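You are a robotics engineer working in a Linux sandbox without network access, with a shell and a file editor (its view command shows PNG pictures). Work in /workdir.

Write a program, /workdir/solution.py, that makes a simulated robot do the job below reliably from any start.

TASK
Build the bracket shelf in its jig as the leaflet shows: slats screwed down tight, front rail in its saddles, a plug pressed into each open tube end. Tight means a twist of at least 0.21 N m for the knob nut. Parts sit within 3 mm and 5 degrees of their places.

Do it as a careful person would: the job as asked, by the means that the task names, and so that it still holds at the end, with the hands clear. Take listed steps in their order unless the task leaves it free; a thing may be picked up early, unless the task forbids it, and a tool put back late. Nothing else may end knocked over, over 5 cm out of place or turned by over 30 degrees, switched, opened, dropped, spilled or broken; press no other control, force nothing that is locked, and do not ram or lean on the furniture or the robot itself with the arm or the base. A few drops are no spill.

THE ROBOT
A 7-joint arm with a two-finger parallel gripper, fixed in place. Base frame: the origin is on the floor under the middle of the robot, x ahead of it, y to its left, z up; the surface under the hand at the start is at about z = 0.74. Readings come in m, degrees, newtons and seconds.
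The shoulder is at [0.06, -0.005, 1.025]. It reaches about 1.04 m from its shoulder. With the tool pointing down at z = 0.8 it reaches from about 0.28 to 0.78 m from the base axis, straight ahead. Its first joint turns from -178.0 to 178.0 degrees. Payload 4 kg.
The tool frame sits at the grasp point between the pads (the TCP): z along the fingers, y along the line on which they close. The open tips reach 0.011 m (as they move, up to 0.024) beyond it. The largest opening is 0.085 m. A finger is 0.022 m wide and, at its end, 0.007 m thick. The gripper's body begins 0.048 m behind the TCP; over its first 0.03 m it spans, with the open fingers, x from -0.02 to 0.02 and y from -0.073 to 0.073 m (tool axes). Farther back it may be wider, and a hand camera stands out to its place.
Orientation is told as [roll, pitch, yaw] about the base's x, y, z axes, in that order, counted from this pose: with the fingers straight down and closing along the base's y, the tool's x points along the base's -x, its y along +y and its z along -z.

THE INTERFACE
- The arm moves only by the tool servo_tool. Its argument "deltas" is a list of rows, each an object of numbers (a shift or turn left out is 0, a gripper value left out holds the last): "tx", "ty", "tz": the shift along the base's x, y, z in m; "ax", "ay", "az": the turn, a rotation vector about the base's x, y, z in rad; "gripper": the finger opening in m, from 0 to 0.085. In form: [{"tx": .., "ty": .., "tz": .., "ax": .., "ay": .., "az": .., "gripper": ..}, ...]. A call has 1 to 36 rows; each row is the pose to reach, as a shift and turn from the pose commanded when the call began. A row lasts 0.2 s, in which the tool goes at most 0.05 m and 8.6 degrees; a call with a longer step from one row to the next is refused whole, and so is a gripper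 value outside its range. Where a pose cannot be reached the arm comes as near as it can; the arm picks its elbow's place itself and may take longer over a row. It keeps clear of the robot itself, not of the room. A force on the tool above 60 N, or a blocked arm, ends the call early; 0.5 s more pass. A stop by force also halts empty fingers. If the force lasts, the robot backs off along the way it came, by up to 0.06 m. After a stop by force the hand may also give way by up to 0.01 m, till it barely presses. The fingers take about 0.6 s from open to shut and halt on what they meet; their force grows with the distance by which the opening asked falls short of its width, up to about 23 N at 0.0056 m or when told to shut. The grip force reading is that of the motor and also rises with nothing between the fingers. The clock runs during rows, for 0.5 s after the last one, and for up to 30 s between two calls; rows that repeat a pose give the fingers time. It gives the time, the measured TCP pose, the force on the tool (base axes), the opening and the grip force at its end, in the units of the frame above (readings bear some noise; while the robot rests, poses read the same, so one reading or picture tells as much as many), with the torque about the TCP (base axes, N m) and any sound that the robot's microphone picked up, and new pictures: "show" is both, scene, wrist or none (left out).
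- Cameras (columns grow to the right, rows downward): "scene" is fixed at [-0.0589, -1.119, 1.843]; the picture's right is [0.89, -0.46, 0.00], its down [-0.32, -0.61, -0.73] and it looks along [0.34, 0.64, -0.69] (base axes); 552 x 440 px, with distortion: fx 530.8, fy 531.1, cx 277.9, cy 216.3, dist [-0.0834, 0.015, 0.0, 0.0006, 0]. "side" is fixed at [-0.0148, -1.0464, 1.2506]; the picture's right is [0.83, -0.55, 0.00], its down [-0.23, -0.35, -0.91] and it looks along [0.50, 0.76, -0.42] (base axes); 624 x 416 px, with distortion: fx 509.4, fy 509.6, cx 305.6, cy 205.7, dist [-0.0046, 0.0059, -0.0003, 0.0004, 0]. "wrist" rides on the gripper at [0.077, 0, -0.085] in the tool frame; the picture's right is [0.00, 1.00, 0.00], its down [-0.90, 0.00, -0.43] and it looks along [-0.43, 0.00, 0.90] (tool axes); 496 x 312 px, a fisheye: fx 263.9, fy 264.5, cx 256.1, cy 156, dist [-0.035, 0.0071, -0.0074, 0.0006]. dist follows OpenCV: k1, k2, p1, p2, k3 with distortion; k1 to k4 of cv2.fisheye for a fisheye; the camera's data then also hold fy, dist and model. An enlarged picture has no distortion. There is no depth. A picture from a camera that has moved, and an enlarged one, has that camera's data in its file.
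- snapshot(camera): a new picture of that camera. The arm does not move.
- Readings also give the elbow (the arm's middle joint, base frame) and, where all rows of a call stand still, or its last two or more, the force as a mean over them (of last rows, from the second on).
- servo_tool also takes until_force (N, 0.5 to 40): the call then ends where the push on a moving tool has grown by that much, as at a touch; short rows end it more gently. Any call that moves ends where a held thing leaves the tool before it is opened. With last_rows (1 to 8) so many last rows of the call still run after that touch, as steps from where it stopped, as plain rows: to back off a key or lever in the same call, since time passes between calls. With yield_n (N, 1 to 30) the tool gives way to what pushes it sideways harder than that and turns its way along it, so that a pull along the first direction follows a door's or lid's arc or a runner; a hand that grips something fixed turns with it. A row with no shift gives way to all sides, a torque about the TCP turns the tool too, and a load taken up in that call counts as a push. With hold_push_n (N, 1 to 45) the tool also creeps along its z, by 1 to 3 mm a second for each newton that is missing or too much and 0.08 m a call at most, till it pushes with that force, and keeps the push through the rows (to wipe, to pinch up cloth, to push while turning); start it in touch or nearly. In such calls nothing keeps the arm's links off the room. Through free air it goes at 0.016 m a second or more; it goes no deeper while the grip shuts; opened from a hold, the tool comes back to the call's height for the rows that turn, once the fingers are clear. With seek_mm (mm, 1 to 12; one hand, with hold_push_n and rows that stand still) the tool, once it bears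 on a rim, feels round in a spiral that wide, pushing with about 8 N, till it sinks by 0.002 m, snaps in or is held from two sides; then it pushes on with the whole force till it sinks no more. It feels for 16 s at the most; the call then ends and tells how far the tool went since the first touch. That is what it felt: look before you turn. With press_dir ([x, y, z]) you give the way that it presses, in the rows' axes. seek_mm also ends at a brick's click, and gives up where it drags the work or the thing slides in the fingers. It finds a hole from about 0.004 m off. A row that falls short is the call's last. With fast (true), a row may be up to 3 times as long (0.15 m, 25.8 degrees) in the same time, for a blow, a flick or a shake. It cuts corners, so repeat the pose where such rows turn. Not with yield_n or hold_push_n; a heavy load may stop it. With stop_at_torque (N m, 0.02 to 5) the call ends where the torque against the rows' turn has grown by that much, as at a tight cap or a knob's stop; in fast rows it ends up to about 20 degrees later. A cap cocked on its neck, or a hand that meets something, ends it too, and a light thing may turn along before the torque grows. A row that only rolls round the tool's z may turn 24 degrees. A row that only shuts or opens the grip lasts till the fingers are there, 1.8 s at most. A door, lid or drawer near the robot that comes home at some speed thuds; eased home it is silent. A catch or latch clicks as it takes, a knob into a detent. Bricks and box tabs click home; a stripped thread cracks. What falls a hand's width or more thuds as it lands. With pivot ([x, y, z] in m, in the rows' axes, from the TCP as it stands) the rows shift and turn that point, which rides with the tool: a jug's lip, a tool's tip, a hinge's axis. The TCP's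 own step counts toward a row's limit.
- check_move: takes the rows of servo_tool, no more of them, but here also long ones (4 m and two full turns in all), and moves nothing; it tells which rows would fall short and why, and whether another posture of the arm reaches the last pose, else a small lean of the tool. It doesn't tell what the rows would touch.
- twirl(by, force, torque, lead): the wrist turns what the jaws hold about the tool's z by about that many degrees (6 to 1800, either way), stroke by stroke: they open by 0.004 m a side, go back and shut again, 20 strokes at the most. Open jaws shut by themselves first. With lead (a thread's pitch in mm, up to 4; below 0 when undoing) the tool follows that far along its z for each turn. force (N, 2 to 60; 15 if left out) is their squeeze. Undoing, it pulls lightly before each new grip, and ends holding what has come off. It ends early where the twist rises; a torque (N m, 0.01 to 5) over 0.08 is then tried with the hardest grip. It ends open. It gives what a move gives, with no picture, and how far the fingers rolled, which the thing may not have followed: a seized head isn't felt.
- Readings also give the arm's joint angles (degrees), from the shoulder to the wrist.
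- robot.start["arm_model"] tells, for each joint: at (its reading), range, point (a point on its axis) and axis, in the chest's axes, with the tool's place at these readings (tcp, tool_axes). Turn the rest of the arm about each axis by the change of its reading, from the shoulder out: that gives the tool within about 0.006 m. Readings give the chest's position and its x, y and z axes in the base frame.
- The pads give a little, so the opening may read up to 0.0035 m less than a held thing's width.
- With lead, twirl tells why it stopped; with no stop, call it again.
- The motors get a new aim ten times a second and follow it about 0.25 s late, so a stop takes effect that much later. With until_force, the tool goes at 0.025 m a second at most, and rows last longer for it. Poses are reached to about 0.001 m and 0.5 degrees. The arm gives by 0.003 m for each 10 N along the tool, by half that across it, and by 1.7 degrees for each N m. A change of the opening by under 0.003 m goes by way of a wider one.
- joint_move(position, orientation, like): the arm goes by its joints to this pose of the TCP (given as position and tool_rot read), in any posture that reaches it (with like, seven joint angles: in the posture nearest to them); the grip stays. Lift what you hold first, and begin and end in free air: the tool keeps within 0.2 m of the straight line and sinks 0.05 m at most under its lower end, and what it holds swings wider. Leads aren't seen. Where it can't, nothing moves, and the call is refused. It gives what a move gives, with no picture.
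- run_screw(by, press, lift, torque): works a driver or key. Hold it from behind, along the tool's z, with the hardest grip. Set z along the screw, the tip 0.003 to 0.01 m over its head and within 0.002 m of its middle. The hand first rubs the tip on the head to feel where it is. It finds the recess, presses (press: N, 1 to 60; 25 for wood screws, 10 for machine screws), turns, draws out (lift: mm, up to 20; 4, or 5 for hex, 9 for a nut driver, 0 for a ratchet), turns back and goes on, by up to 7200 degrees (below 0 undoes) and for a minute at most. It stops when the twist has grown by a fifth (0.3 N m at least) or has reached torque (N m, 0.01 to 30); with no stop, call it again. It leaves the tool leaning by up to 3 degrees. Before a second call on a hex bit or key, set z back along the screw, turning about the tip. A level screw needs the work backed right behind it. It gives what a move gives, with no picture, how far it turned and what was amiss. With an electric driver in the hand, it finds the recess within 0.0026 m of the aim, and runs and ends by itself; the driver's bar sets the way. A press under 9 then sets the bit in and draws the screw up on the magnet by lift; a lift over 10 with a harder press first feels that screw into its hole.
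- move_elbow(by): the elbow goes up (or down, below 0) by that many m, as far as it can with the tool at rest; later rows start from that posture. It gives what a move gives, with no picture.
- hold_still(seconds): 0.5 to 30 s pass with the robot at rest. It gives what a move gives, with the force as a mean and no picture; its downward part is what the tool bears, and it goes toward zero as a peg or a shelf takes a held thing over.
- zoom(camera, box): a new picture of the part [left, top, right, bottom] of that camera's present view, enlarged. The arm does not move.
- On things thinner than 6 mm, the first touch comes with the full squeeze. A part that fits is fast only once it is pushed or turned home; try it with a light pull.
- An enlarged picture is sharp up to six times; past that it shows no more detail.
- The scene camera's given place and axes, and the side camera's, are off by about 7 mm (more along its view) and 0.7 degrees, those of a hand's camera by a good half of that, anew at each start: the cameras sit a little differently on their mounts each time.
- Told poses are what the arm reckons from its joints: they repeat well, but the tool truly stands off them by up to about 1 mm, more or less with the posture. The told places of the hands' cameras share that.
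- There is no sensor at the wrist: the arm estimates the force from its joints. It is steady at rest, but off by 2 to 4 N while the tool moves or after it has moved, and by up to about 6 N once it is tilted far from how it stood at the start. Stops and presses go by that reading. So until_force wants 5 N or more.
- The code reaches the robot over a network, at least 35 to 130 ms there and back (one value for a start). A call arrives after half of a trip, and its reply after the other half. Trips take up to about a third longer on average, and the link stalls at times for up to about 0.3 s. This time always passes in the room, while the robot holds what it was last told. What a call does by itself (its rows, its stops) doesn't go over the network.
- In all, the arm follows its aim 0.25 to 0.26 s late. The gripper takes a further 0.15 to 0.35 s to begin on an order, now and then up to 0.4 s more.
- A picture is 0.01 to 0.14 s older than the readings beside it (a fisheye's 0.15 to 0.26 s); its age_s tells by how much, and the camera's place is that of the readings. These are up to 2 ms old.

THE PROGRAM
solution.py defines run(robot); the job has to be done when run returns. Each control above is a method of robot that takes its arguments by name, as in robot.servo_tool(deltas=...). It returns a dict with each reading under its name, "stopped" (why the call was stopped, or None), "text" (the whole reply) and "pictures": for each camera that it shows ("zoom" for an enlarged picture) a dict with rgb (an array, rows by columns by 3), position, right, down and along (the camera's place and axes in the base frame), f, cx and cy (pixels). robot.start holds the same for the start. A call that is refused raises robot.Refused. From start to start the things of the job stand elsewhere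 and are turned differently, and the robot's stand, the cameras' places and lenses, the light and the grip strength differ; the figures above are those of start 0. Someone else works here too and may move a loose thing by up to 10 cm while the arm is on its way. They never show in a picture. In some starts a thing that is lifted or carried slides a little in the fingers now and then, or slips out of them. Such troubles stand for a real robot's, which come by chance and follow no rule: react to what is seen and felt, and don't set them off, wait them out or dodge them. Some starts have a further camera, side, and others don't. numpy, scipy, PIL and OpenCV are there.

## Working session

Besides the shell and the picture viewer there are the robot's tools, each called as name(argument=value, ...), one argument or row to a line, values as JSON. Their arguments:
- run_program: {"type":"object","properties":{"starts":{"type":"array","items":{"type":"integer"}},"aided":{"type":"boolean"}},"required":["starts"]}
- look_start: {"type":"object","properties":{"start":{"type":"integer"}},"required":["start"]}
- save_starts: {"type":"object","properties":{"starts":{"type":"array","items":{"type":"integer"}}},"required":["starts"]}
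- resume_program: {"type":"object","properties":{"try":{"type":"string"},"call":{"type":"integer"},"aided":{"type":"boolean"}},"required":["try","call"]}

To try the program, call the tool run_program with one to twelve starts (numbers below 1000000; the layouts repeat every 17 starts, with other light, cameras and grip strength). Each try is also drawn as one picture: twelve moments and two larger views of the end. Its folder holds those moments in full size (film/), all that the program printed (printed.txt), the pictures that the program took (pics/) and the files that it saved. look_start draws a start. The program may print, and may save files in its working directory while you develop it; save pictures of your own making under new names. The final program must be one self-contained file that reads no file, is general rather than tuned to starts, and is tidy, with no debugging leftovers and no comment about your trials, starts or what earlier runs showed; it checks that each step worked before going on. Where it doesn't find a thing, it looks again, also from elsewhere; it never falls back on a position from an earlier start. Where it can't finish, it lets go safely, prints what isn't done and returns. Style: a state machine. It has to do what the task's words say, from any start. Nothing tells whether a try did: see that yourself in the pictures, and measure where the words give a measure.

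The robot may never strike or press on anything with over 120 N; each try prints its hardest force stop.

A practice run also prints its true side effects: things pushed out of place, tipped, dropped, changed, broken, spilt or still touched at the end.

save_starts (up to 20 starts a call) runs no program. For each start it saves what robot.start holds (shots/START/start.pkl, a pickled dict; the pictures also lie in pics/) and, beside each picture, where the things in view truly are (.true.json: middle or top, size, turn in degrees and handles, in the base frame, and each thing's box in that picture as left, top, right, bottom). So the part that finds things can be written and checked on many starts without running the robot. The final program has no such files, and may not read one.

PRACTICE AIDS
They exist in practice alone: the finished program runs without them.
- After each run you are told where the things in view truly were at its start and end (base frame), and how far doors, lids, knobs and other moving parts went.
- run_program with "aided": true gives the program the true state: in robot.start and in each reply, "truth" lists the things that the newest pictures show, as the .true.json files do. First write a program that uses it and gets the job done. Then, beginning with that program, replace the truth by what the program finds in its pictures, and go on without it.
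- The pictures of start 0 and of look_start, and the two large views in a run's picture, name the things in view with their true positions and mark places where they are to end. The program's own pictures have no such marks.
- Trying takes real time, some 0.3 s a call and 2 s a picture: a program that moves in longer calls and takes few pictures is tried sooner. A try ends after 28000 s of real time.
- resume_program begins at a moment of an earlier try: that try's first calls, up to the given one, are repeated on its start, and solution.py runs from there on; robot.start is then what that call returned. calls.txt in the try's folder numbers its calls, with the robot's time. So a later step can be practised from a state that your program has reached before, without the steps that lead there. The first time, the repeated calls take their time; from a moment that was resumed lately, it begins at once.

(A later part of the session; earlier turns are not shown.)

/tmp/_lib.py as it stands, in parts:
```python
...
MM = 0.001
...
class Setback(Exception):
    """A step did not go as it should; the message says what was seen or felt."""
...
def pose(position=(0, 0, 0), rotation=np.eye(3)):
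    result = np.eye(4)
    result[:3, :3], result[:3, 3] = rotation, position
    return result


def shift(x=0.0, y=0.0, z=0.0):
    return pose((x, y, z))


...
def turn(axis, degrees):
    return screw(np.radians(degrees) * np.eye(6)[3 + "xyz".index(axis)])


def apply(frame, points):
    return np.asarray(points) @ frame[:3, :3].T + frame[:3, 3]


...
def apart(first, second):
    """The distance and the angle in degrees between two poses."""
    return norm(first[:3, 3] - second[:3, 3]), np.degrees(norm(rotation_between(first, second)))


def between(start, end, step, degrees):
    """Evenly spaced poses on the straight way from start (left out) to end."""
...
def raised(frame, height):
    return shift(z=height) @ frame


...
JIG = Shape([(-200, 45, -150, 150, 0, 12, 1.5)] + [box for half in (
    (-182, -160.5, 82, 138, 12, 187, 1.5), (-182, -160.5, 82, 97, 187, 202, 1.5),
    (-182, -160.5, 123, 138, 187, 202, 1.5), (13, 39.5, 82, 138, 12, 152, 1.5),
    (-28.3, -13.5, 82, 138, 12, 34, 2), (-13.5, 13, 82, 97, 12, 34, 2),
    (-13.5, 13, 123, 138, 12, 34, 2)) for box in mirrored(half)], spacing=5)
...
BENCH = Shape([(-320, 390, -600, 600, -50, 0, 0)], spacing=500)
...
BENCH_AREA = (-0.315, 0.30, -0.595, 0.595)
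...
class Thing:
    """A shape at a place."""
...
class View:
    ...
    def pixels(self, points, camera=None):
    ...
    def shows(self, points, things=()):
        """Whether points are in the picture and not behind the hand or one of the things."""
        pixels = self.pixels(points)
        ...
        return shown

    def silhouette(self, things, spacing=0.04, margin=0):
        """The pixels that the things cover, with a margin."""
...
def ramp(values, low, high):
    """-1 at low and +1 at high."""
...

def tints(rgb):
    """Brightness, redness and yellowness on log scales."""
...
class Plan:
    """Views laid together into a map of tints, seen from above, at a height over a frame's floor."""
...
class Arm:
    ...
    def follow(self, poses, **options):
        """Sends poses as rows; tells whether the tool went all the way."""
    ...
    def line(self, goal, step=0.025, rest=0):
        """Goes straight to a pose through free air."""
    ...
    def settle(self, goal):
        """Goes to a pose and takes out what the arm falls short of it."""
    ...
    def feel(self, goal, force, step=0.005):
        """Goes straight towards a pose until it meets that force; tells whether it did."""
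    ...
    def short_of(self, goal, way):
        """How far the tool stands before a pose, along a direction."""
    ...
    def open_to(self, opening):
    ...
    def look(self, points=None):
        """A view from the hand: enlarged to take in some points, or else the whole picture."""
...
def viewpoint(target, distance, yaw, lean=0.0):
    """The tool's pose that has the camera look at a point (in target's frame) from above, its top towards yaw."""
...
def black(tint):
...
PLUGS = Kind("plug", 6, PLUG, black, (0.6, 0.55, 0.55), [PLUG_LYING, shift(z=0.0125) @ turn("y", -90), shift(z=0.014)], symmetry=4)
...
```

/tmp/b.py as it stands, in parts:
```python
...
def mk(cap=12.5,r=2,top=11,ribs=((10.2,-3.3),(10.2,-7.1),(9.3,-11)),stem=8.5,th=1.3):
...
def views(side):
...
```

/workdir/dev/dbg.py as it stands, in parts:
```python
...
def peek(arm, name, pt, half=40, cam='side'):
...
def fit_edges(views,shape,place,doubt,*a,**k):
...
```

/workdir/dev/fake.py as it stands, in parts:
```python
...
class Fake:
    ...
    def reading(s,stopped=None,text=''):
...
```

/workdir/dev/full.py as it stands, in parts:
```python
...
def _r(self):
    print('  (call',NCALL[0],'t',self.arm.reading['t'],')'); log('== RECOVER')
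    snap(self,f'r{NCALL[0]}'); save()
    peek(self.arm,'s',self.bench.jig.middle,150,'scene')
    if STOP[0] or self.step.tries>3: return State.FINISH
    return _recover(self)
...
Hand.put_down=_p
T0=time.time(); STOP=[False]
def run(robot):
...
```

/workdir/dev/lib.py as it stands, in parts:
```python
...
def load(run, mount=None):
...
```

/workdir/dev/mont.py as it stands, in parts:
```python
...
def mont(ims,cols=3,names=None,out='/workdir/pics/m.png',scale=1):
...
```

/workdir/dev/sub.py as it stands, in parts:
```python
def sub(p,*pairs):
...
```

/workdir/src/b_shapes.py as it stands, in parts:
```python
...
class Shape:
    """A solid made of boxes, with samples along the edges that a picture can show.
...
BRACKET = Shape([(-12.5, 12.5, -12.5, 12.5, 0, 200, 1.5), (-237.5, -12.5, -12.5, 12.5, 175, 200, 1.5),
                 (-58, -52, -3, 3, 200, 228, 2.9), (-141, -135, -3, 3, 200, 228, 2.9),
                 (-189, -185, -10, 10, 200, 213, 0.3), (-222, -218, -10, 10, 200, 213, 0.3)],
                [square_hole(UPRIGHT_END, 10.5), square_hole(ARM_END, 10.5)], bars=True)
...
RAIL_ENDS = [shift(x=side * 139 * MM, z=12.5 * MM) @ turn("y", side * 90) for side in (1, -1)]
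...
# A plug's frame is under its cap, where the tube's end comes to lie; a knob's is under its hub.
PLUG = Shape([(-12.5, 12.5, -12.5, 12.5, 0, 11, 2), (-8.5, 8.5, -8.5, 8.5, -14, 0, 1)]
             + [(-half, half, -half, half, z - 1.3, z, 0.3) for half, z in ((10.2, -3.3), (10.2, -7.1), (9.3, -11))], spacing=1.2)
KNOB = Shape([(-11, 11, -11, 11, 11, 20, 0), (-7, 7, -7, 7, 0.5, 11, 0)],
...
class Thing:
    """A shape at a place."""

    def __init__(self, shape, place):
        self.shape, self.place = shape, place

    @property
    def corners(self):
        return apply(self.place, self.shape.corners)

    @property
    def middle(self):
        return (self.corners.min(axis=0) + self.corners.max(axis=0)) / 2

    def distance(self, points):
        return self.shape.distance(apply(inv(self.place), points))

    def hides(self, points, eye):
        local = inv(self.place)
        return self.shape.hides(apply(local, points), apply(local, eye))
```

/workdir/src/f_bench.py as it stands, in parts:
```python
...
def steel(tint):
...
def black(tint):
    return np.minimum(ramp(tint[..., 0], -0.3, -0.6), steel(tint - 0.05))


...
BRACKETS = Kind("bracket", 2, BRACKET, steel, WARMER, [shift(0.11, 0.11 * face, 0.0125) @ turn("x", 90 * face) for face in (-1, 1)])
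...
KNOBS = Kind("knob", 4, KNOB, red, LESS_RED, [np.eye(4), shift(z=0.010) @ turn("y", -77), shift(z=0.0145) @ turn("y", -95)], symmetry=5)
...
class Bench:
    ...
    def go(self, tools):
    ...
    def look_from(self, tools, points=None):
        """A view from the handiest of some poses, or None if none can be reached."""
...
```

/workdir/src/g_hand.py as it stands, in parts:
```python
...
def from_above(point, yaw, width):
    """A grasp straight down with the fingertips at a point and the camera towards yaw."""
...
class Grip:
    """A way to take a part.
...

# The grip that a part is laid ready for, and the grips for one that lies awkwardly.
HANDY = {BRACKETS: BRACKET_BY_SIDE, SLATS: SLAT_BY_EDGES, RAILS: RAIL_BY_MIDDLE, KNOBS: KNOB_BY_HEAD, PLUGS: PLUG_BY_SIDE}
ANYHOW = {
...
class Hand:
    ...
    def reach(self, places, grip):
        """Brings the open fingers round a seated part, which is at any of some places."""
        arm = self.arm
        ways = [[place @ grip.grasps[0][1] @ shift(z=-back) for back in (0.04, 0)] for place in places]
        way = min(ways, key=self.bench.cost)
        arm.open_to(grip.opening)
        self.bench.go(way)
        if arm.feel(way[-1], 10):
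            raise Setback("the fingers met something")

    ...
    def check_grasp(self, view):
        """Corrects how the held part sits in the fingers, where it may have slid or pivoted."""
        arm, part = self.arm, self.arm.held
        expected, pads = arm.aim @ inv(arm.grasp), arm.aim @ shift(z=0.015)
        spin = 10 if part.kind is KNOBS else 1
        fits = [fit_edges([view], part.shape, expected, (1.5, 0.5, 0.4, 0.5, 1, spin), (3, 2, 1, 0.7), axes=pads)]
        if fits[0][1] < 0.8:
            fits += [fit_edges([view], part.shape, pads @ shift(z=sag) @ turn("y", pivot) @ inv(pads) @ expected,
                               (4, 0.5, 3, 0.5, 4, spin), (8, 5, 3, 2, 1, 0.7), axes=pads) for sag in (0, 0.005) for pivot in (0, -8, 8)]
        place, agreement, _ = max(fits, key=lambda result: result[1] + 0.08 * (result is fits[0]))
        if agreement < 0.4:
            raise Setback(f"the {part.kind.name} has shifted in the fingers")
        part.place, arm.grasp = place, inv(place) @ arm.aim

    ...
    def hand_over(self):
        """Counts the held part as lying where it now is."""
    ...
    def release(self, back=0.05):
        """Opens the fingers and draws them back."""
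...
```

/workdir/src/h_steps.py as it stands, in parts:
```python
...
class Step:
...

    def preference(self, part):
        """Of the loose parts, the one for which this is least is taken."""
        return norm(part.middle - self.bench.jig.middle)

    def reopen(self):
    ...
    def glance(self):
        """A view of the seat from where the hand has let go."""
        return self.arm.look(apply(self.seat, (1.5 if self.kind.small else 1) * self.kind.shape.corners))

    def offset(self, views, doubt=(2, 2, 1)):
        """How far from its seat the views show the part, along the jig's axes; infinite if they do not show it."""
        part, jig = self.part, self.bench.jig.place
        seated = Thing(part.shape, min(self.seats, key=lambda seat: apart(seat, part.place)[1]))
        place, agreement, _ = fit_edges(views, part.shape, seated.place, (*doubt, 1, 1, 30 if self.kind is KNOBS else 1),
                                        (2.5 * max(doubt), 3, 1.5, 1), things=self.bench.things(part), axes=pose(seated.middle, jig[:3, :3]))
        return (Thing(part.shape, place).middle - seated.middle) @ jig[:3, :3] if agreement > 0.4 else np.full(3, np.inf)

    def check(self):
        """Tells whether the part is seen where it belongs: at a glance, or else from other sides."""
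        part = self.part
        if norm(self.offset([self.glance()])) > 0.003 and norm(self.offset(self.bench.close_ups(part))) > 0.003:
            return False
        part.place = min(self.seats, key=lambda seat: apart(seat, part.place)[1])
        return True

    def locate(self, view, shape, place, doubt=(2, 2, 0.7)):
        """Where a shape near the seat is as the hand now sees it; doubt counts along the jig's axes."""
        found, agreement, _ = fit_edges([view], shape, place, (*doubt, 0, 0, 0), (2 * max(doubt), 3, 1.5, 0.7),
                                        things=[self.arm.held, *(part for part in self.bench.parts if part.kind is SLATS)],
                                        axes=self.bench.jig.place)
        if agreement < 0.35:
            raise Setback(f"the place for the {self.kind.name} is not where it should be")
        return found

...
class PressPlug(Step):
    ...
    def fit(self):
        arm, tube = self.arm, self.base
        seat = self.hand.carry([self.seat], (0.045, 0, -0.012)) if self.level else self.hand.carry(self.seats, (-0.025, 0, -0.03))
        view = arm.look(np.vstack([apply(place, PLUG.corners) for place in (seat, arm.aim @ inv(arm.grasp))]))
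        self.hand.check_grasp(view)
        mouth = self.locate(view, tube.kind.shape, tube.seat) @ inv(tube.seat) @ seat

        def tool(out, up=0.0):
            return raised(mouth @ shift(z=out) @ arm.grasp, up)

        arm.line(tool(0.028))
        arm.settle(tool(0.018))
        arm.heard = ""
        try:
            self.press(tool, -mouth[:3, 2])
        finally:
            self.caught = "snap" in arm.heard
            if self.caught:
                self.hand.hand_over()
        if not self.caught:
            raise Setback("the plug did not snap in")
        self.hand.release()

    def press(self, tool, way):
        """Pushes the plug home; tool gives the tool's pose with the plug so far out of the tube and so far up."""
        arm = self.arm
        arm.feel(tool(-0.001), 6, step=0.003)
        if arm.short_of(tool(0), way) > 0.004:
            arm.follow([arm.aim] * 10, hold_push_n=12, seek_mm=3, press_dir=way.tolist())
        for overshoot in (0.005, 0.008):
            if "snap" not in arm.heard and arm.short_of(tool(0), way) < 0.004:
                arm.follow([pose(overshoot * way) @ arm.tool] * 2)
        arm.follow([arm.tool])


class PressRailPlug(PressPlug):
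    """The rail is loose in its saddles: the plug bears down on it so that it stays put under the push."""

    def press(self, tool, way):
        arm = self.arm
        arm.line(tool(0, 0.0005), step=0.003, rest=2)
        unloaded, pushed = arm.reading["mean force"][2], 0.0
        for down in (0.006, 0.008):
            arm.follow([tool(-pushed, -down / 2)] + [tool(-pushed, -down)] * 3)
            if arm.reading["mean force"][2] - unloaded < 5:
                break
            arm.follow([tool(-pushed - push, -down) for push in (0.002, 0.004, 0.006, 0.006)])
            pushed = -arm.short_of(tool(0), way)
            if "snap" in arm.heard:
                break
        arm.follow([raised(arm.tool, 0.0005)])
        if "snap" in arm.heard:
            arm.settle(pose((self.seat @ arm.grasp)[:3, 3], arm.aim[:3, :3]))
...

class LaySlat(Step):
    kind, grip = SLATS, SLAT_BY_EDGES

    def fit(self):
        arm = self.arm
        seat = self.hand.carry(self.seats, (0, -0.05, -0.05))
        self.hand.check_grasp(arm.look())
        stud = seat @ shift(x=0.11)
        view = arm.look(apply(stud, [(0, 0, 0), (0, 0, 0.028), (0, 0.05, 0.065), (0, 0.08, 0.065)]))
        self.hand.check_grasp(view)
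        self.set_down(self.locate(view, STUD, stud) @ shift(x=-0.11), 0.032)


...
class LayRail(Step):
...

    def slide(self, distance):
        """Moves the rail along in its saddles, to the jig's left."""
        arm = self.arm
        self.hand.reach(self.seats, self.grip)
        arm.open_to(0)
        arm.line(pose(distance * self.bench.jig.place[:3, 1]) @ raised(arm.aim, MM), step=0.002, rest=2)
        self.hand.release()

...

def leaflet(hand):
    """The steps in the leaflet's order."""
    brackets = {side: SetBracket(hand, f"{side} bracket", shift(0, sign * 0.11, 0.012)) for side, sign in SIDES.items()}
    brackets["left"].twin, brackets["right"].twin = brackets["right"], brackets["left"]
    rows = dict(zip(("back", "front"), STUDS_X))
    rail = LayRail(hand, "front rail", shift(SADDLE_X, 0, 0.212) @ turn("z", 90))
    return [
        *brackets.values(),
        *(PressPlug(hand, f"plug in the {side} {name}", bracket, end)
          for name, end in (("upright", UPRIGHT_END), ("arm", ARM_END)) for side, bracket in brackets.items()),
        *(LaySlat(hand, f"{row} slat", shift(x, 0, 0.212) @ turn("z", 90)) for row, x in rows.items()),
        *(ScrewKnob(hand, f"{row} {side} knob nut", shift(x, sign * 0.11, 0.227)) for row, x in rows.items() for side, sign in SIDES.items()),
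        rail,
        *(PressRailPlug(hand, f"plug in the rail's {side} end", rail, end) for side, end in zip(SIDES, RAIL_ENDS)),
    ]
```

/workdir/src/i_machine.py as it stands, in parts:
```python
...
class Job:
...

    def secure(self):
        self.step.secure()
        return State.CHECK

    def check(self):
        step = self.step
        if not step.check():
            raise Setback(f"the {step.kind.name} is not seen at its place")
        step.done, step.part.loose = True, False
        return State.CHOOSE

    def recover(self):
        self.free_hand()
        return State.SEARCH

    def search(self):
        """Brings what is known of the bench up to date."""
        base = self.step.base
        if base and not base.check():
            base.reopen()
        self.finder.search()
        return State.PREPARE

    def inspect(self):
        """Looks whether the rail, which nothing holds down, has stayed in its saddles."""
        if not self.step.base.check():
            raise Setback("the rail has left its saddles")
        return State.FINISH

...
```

View /workdir/pics/m.png

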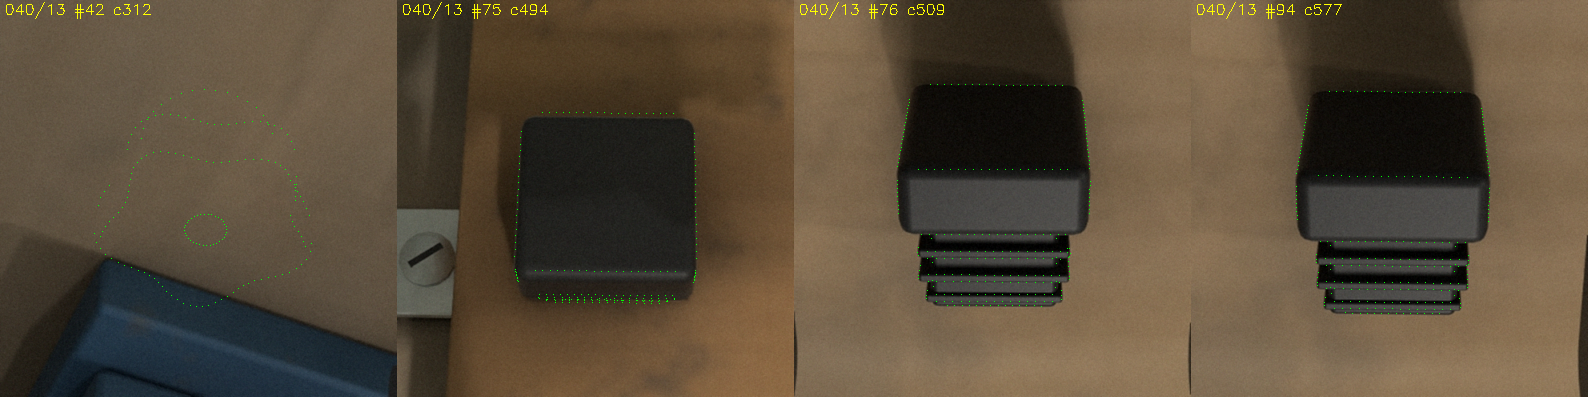

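```bash
cd /workdir; cat > /tmp/d.py <<'E'
exec(open('/workdir/dev/lib.py').read())
import re
D={}
for r in sorted(glob.glob('runs/040*')+glob.glob('runs/039*')+glob.glob('runs/037*')+glob.glob('runs/036*')):
    run=r[5:]
    try: S=pickle.load(open(r+'/shots.pkl','rb')); V=load(run)
    except Exception as e: print(run,e); continue
    k=int(run.split('start')[1])%17; x,y,a=pickle.load(open('dev/jigs_true.pkl','rb'))[k]
    J=shift(x,y,0.74)@turn('z',a) if abs(x)<2 else shift(x*MM,y*MM,0.74)@turn('z',a)
    T=[v for v,s in zip(V,S) if 'tool' in s][:9]
    plan=Plan(T,J,BENCH_AREA,0,0.008,[Thing(JIG,J)]); wood=np.median(plan.tints[plan.seen],axis=0)
    P=[];sh=[]
    for v,s in zip(V,S):
        f=s.get('fits',[])
        if len(f)==1 and f[0][0]=='PLUG' and f[0][2] is not None and f[0][1][2,3]<0.77:
            core=apply(f[0][1],PLUGS.core); 
            if f[0][1][2,2]>0.9: core=core[core[:,2]>f[0][1][2,3]]
            t=tints(v.rgb)-wood; u=v.pixels(core).round().astype(int); ok=v.shows(core)
            tt=t[u[ok,1],u[ok,0]]; P.append(tt); sh.append(round(np.mean(black(tt)>0),2))
    B=np.vstack([(tints(v.rgb)-wood)[v.silhouette([Thing(BENCH,J)])][::40] for v in T])
    D[run]=(wood,np.vstack(P) if P else np.zeros((0,3)),B)
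    print(run,wood.round(2),sh)
pickle.dump(D,open('/tmp/D.pkl','wb'))
ims=[];n=[]
for run,(w,P,B) in D.items():
    if not len(P): continue
    im=np.full((300,300,3),255,np.uint8)
    def px(t): return np.c_[(t[:,1]+t[:,2]+1)*200,(0.5-t[:,0])*100].astype(int).clip(0,299)
    g=np.stack(np.meshgrid(np.arange(300),np.arange(300)),-1).reshape(-1,2); t=np.c_[0.5-g[:,1]/100,(g[:,0]/200-1)/2,(g[:,0]/200-1)/2]
    im[(black(t)>0).reshape(300,300)]=(220,255,220)
    u=px(B); im[u[:,1],u[:,0]]=(200,140,60); u=px(P)
    for p in u: cv2.circle(im,tuple(int(c) for c in p),1,(0,0,0),-1)
    ims.append(im); n.append(run)
mont(ims,5,n)
E
python3 /tmp/d.py
```

```text
036_start2 [4.64 0.13 0.2 ] [np.float64(0.92), np.float64(0.68), np.float64(1.0), np.float64(1.0), np.float64(1.0), np.float64(1.0)]
036_start3 [4.88 0.1  0.14] [np.float64(0.92), np.float64(0.92), np.float64(1.0), np.float64(1.0), np.float64(0.92), np.float64(1.0)]
036_start4 [4.89 0.12 0.19] [np.float64(0.92), np.float64(0.96), np.float64(1.0), np.float64(0.94), np.float64(1.0), np.float64(0.9)]
036_start5 [4.94 0.11 0.16] []
037_start10 [4.75 0.14 0.19] [np.float64(1.0), np.float64(0.39), np.float64(0.92), np.float64(1.0), np.float64(1.0), np.float64(1.0)]
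037_start6 [4.95 0.14 0.16] [np.float64(0.92), np.float64(0.3), np.float64(0.92), np.float64(0.92), np.float64(0.6), np.float64(0.72)]
037_start7 [4.69 0.09 0.17] [np.float64(1.0), np.float64(0.98), np.float64(0.92), np.float64(1.0), np.float64(0.96), np.float64(0.92)]
037_start8 [4.78 0.13 0.18] [np.float64(0.92), np.float64(0.92), np.float64(0.96), np.float64(0.68)]
039_start1 [4.72 0.1  0.18] []
039_start11 [4.79 0.16 0.27] []
039_start12 [4.71 0.1  0.14] []
039_start13 [4.69 0.15 0.24] []
039_start14 [4.6  0.13 0.21] []
039_start15 [4.92 0.13 0.2 ] []
039_start16 [4.8  0.19 0.22] []
039_start9 [4.7  0.13 0.21] []
040_start1 [4.72 0.1  0.18] [np.float64(0.92), np.float64(1.0), np.float64(1.0), np.float64(0.95), np.float64(1.0), np.float64(0.93)]
040_start13 [4.69 0.15 0.24] [np.float64(0.96), np.float64(0.52), np.float64(1.0), np.float64(1.0), np.float64(1.0), np.float64(1.0), np.float64(1.0), np.float64(0.3), np.float64(0.3), np.float64(1.0), np.float64(0.85), np.float64(0.84)]
040_start14 [4.59 0.13 0.21] [np.float64(0.92), np.float64(1.0), np.float64(1.0), np.float64(1.0), np.float64(1.0), np.float64(0.99), np.float64(1.0), np.float64(0.89), np.float64(0.83), np.float64(0.83), np.float64(0.83)]
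040_start8 [4.78 0.13 0.18] [np.float64(0.92), np.float64(0.96), np.float64(0.92), np.float64(1.0), np.float64(0.92), np.float64(1.0), np.float64(1.0), np.float64(0.88), np.float64(0.84), np.float64(0.84), np.float64(0.85)]
```

View /workdir/pics/m.png

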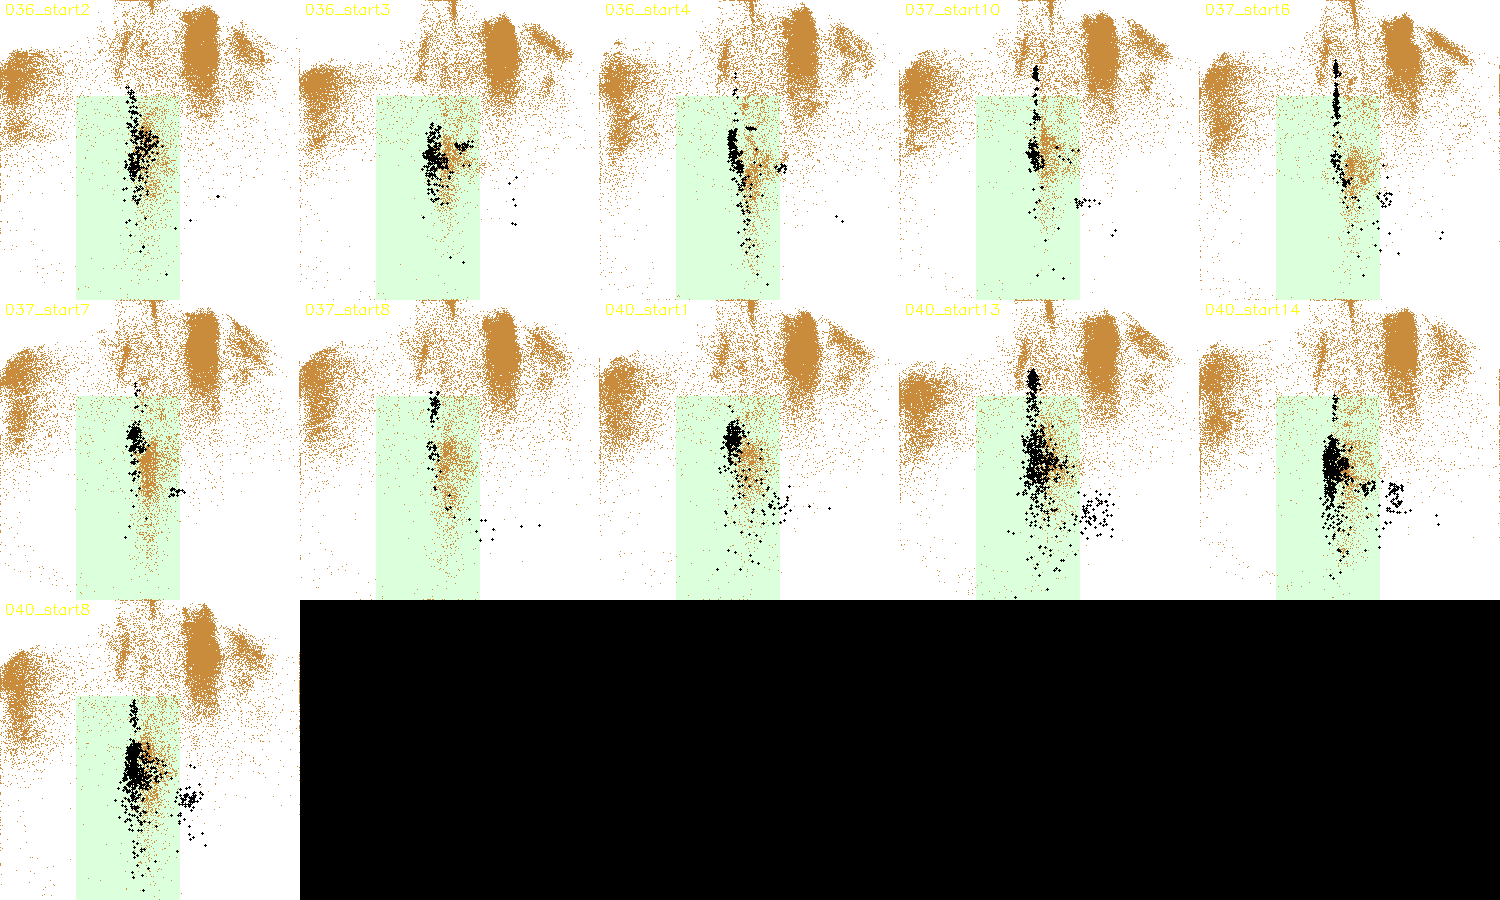

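```bash
cd /workdir; cat > /tmp/c.py <<'E'
__name__='x'
exec(open('/tmp/b.py').read())
P=mk(12.15,1.2,10.8,((10.2,-3.2),(10.2,-7.0),(9.4,-10.9)),8.6,1.5)
ims=[];n=[]
for run,i,v,exp,tool,tn,tp in views(True):
    if (run,i) in (('040_start14',33),('040_start14',59),('040_start1',32),('040_start13',28)):
        # rectify on the plane of the plug's side
        c=(v.pixels(apply(exp,[[0,0,0]]))[0]).astype(int); s=v.focal[0]/norm(v.camera[:3,3]-exp[:3,3])*MM
        im=np.clip((v.picture['rgb']/255.)**0.5*330,0,255).astype(np.uint8); k=22/s
        M=np.array([[k,0,380-k*c[0]],[0,k,400-k*c[1]]]); ims.append(cv2.warpAffine(im,M,(380,860),flags=cv2.INTER_CUBIC)); n.append(f'{run} {i}')
mont(ims,4,n)
E
python3 /tmp/c.py
```

```text
(no output)
```

View /workdir/pics/m.png

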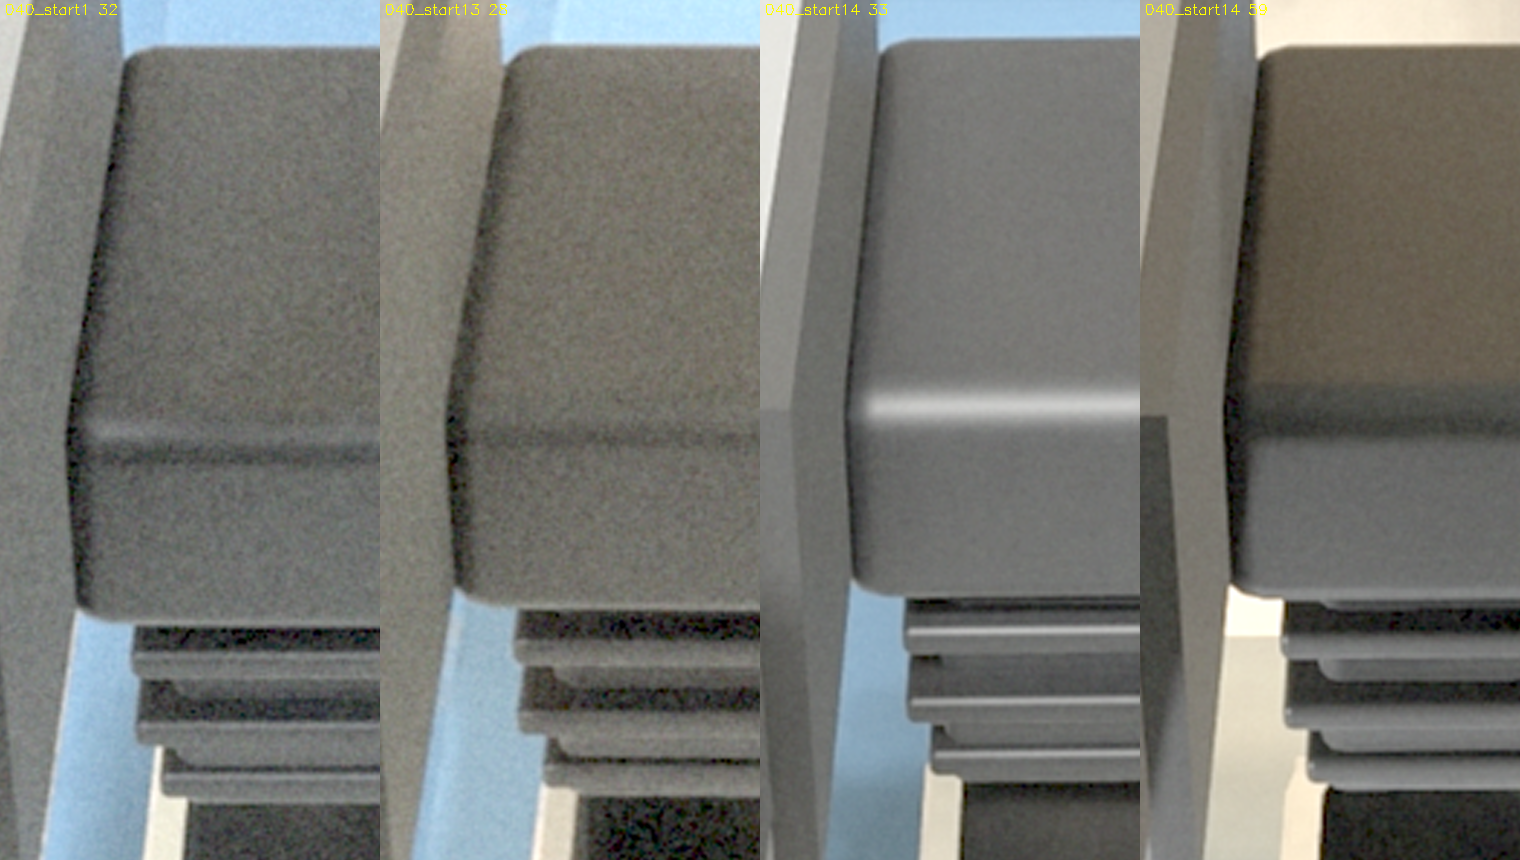

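```bash
cd /workdir; cp -r src old/src_4; cat > /tmp/e.py <<'E'
exec(open('/workdir/dev/sub.py').read())
sub('b_shapes.py',('''PLUG = Shape([(-12.5, 12.5, -12.5, 12.5, 0, 11, 2), (-8.5, 8.5, -8.5, 8.5, -14, 0, 1)]
             + [(-half, half, -half, half, z - 1.3, z, 0.3) for half, z in ((10.2, -3.3), (10.2, -7.1), (9.3, -11))], spacing=1.2)''',
'''PLUG = Shape([(-12.2, 12.2, -12.2, 12.2, 0, 10.9, 1.4), (-8.6, 8.6, -8.6, 8.6, -14, 0, 1)]
             + [(-half, half, -half, half, z - 1.4, z, 0.3) for half, z in ((10.2, -3.2), (10.2, -7), (9.4, -10.9))], spacing=1.2)'''))
sub('f_bench.py',('''    return np.minimum(ramp(tint[..., 0], -0.3, -0.6), steel(tint - 0.05))''',
'''    glossy = np.minimum(ramp(tint[..., 0], 0.3, -0.4), steel(tint - 0.05))
    return np.maximum(glossy, np.minimum(ramp(tint[..., 0], -1.1, -1.4), ramp(tint[..., 1] + tint[..., 2], -0.7, -0.5)))'''))
sub('g_hand.py',('''        if fits[0][1] < 0.8:''','''        if fits[0][1] < 0.65 or apart(fits[0][0], expected)[0] > 0.0013:'''))
s=open('src/h_steps.py').read()
a=s.index('        arm.line(tool(0.028))\n'); b=s.index('class LaySlat')
s=s[:a]+'''        arm.heard = ""
        try:
            self.caught = self.insert(tool, -mouth[:3, 2])
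        finally:
            self.caught |= self.snapped
            if self.caught:
                self.hand.hand_over()
        if not self.caught:
            raise Setback("the plug did not go into the tube")
        self.hand.release()

    def insert(self, tool, way):
        """Tells whether the plug went into the tube; tool gives the tool's pose with the plug so far out and so far up."""
        arm = self.arm
        arm.line(tool(0.028))
        arm.settle(tool(0.018))
        arm.feel(tool(-0.001), 6, step=0.003)
        if arm.short_of(tool(0), way) > 0.004:
            arm.follow([arm.aim] * 10, hold_push_n=12, seek_mm=3, press_dir=way.tolist())
        if arm.short_of(tool(0), way) > 0.005:
            return False
        arm.follow([pose(0.005 * way) @ arm.tool] * 2)
        arm.follow([pose(0.0005 * way) @ arm.tool])
        return True

    def secure(self):
        for _ in range(3):
            if not self.snapped:
                self.push_home()
        if not self.snapped:
            self.caught = False
            raise Setback("the plug did not snap in")

    def push_home(self):
        """Pushes on the plug's cap with the shut fingers."""
        arm, grasp = self.arm, self.grip.grasps[0][1]
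        ways = [[seat @ shift(z=out) @ grasp for out in (0.028, 0.003)] for seat in ([self.seat] if self.level else self.seats)]
        way = min(ways, key=self.bench.cost)
        arm.open_to(0)
        self.bench.go(way)
        arm.feel(way[-1], 9, step=0.003)
        arm.line(way[0])
        arm.open_to(self.grip.opening)
        arm.line(arm.aim @ shift(z=-0.03))


class PressRailPlug(PressPlug):
    """The rail slides in its saddles before a plug snaps, so the plug is first put in loosely and then pinched home."""

    def insert(self, tool, way):
        """The stem comes down the rim until it slips into the mouth; it is in if it can then bear down on the rail."""
        arm = self.arm
        arm.line(tool(0.028, 0.003))
        arm.settle(tool(0.0165, 0.0033))
        arm.follow(between(arm.aim, tool(0.009, -0.001), 0.001, 1) + between(tool(0.009), tool(-0.006), 0.003, 1) + [tool(-0.006)] * 2)
        unloaded = arm.reading["mean force"][2]
        arm.follow([tool(-0.006, -0.003)] + [tool(-0.006, -0.005)] * 3)
        loaded = arm.reading["mean force"][2]
        arm.follow([tool(-0.006), tool(-0.004), tool(-0.004)])
        return loaded - unloaded > 4

    def secure(self):
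        super().secure()
        self.base.secure()

    def push_home(self):
        """One fingertip holds the rail by its top while the other closes on the cap."""
        arm = self.arm
        self.base.secure()
        self.hand.reach([self.seat], PLUG_AGAINST_TUBE)
        arm.open_to(0.028)
        self.hand.release()


'''+s[b:]
a=s.index('    def slide(self, distance):'); b=s.index('def leaflet(hand)')
s=s[:a]+'''    def secure(self):
        """Slides the rail along in its saddles until it lies midway."""
        arm = self.arm
        for _ in range(3):
            across, along, above = self.offset(self.glance())
            if abs(along) < 0.0012 or np.hypot(across, above) > 0.004:
                break
            self.hand.reach(self.seats, self.grip)
            arm.open_to(0)
            arm.line(pose(-along * self.bench.jig.place[:3, 1]) @ raised(arm.aim, MM), step=0.002, rest=1)
            self.hand.release()

    def glance(self):
        """Views of both ends from above the middle."""
        tools = [viewpoint(self.seat, 0.25, yaw, lean) for yaw in (90, -90) for lean in (0, 10, -10)]
        if min(apart(self.arm.aim, tool)[0] for tool in tools) > 0.003:
            self.bench.look_from(tools)
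        return [self.arm.look(apply(self.seat @ end, 2 * PLUG.corners)) for end in RAIL_ENDS]

    def offset(self, views):
        """Counted from where the same views show the brackets."""
        brackets = [part for part in self.bench.parts if part.kind is BRACKETS]
        seen = [fit_edges(views, BRACKET, part.place, (2, 2, 0.2, 0, 0, 0), (4, 2, 1), things=self.bench.things(part))[0] for part in brackets]
        drift = np.mean([place[:3, 3] - part.place[:3, 3] for place, part in zip(seen, brackets)], axis=0)
        return super().offset(views, np.arange(-0.016, 0.017, 0.004)) - drift @ self.bench.jig.place[:3, :3]


'''+s[b:]
open('src/h_steps.py','w').write(s)
sub('h_steps.py',
('''        """A view of the seat from where the hand has let go."""
        return self.arm.look(apply(self.seat, (1.5 if self.kind.small else 1) * self.kind.shape.corners))''',
'''        """Views of the seat from where the hand has let go."""
        return [self.arm.look(apply(self.seat, (1.5 if self.kind.small else 1) * self.kind.shape.corners))]'''),
('''    def offset(self, views, doubt=(2, 2, 1)):
        """How far from its seat the views show the part, along the jig's axes; infinite if they do not show it."""''',
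'''    def offset(self, views, slides=(0,)):
        """How far from its seat the views show the part, along the jig's axes; infinite if they do not show it.

        The part is sought slid by each of some distances along its x.
        """'''),
('''        place, agreement, _ = fit_edges(views, part.shape, seated.place, (*doubt, 1, 1, 30 if self.kind is KNOBS else 1),
                                        (2.5 * max(doubt), 3, 1.5, 1), things=self.bench.things(part), axes=pose(seated.middle, jig[:3, :3]))
''','''        fits = [fit_edges(views, part.shape, seated.place @ shift(x=slide), (2, 2, 1, 1, 1, 30 if self.kind is KNOBS else 1), (5, 3, 1.5, 1),
                          things=self.bench.things(part), axes=pose(seated.middle, jig[:3, :3])) for slide in slides]
        place, agreement, _ = max(fits, key=lambda result: result[1])
'''),
('self.offset([self.glance()])) > 0.003','self.offset(self.glance())) > 0.003'),
('''        mouth = self.locate(view, tube.kind.shape, tube.seat) @ inv(tube.seat) @ seat
''','''        mouth = self.locate(view, tube.kind.shape, tube.seat, 0.2 if self.level else 0.7) @ inv(tube.seat) @ seat
'''),
('''    def locate(self, view, shape, place, doubt=(2, 2, 0.7)):
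        """Where a shape near the seat is as the hand now sees it; doubt counts along the jig's axes."""
        found, agreement, _ = fit_edges([view], shape, place, (*doubt, 0, 0, 0), (2 * max(doubt), 3, 1.5, 0.7),''',
'''    def locate(self, view, shape, place, height_doubt=0.7):
        """Where a shape near the seat is as the hand now sees it."""
        found, agreement, _ = fit_edges([view], shape, place, (2, 2, height_doubt, 0, 0, 0), (4, 3, 1.5, 0.7),'''),
('''    def preference(self, part):
        return norm(part.middle[:2]) + (part.upright == self.level)
''','''    @property
    def snapped(self):
        """Whether the plug was heard to snap in, and not to pop out again."""
        return self.arm.heard.rfind("snap") > self.arm.heard.rfind("pop")

    def preference(self, part):
        return norm(part.middle[:2]) + (part.upright == self.level)
'''))
sub('g_hand.py',('''
# The grip that a part is laid ready for''','''PLUG_AGAINST_TUBE = Grip([(0, shift(0.0057, 0, -0.0048) @ turn("y", 70) @ from_above((0, 0, 0), yaw, 0.04)) for yaw in (90, -90)], 0.04, 0.052, 0.04)

# The grip that a part is laid ready for'''),
('''        ways = [[place @ grip.grasps[0][1] @ shift(z=-back) for back in (0.04, 0)] for place in places]''',
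'''        ways = [[place @ grasp @ shift(z=-back) for back in (0.04, 0)] for place in places for demerit, grasp in grip.grasps if not demerit]'''))
sub('i_machine.py',('''        if base and not base.check():
            base.reopen()''','''        if base and base.done:
            base.secure()
            if not base.check():
                base.reopen()'''))
E
python3 /tmp/e.py; python3 dev/res.py 040_start8:13c473 040_start13:13c489 040_start14:13c435; sed -i 's/self.step.tries>3/self.step.tries>MAXT[0]/; s/^T0=time.time(); STOP=\[False\]/T0=time.time(); STOP=[False]; MAXT=[3]/' dev/full.py
cat > dev/pk.py <<'E'
_ph=PressRailPlug.push_home; _open=Arm.open_to
def _o(self,w):
    if w==0.028: peek(self,'b',self.tool[:3,3]+self.tool[:3,2]*0.02,30,PEEK)
    _open(self,w)
    if w==0.028: peek(self,'a',self.tool[:3,3]+self.tool[:3,2]*0.02,30,PEEK)
Arm.open_to=_o; PEEK='scene'
E
dev/build.sh dbg.py state.py full.py stop.py pk.py
```

```text
040_start8 13c473
040_start13 13c489
040_start14 13c435
2100 solution.py
```

resume_program(
  try="040_start8",
  call=473,
)

```text
start 8: the program ran to its end; ended at 1098 s after 282 calls; force stops 0; side effects: none; picture: runs/042_start8/film.png
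truly, at the start (base frame, m): shelf bracket middle [0.072, -0.633, 0.752], turned 129.0 degrees; shelf bracket middle [-0.03, -0.667, 0.752], turned 20.0 degrees; pine slat middle [0.42, -0.208, 0.747], turned -39.0 degrees; pine slat middle [0.506, -0.155, 0.747], turned -47.0 degrees; front rail middle [0.529, -0.079, 0.752], turned 135.0 degrees; knob nut middle [0.001, -0.514, 0.75], turned -148.0 degrees; knob nut middle [0.172, -0.285, 0.75], turned -92.0 degrees; knob nut middle [0.082, -0.418, 0.75], turned 78.0 degrees; knob nut middle [0.285, -0.599, 0.75], turned -82.0 degrees; tube plug middle [0.611, 0.062, 0.758], turned -135.0 degrees; tube plug middle [0.571, 0.023, 0.758], turned -135.0 degrees; tube plug middle [0.653, 0.02, 0.758], turned -135.0 degrees; tube plug middle [0.614, -0.02, 0.758], turned -135.0 degrees; tube plug middle [0.696, -0.023, 0.758], turned -135.0 degrees; tube plug middle [0.656, -0.062, 0.758], turned -135.0 degrees
truly, at the end (base frame, m): shelf bracket middle [0.363, -0.282, 0.866], turned -135.0 degrees; shelf bracket middle [0.208, -0.437, 0.866], turned -135.0 degrees; pine slat middle [0.326, -0.401, 0.959], turned -135.0 degrees; pine slat middle [0.267, -0.342, 0.959], turned -135.0 degrees; front rail middle [0.221, -0.294, 0.964], turned 45.0 degrees; knob nut middle [0.345, -0.264, 0.983], turned -108.0 degrees; knob nut middle [0.404, -0.323, 0.983], turned -27.0 degrees; knob nut middle [0.19, -0.419, 0.983], turned 63.0 degrees; knob nut middle [0.248, -0.478, 0.983], turned -144.0 degrees; tube plug middle [0.287, -0.517, 0.951], turned 135.0 degrees; tube plug middle [0.443, -0.361, 0.951], turned -135.0 degrees; tube plug middle [0.12, -0.35, 0.939], turned 45.0 degrees; tube plug middle [0.276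, -0.194, 0.939], turned 45.0 degrees; tube plug middle [0.123, -0.392, 0.964], turned 135.0 degrees; tube plug middle [0.318, -0.197, 0.964], turned -45.0 degrees
end: calls 724 cpu 17 wall 1273
```

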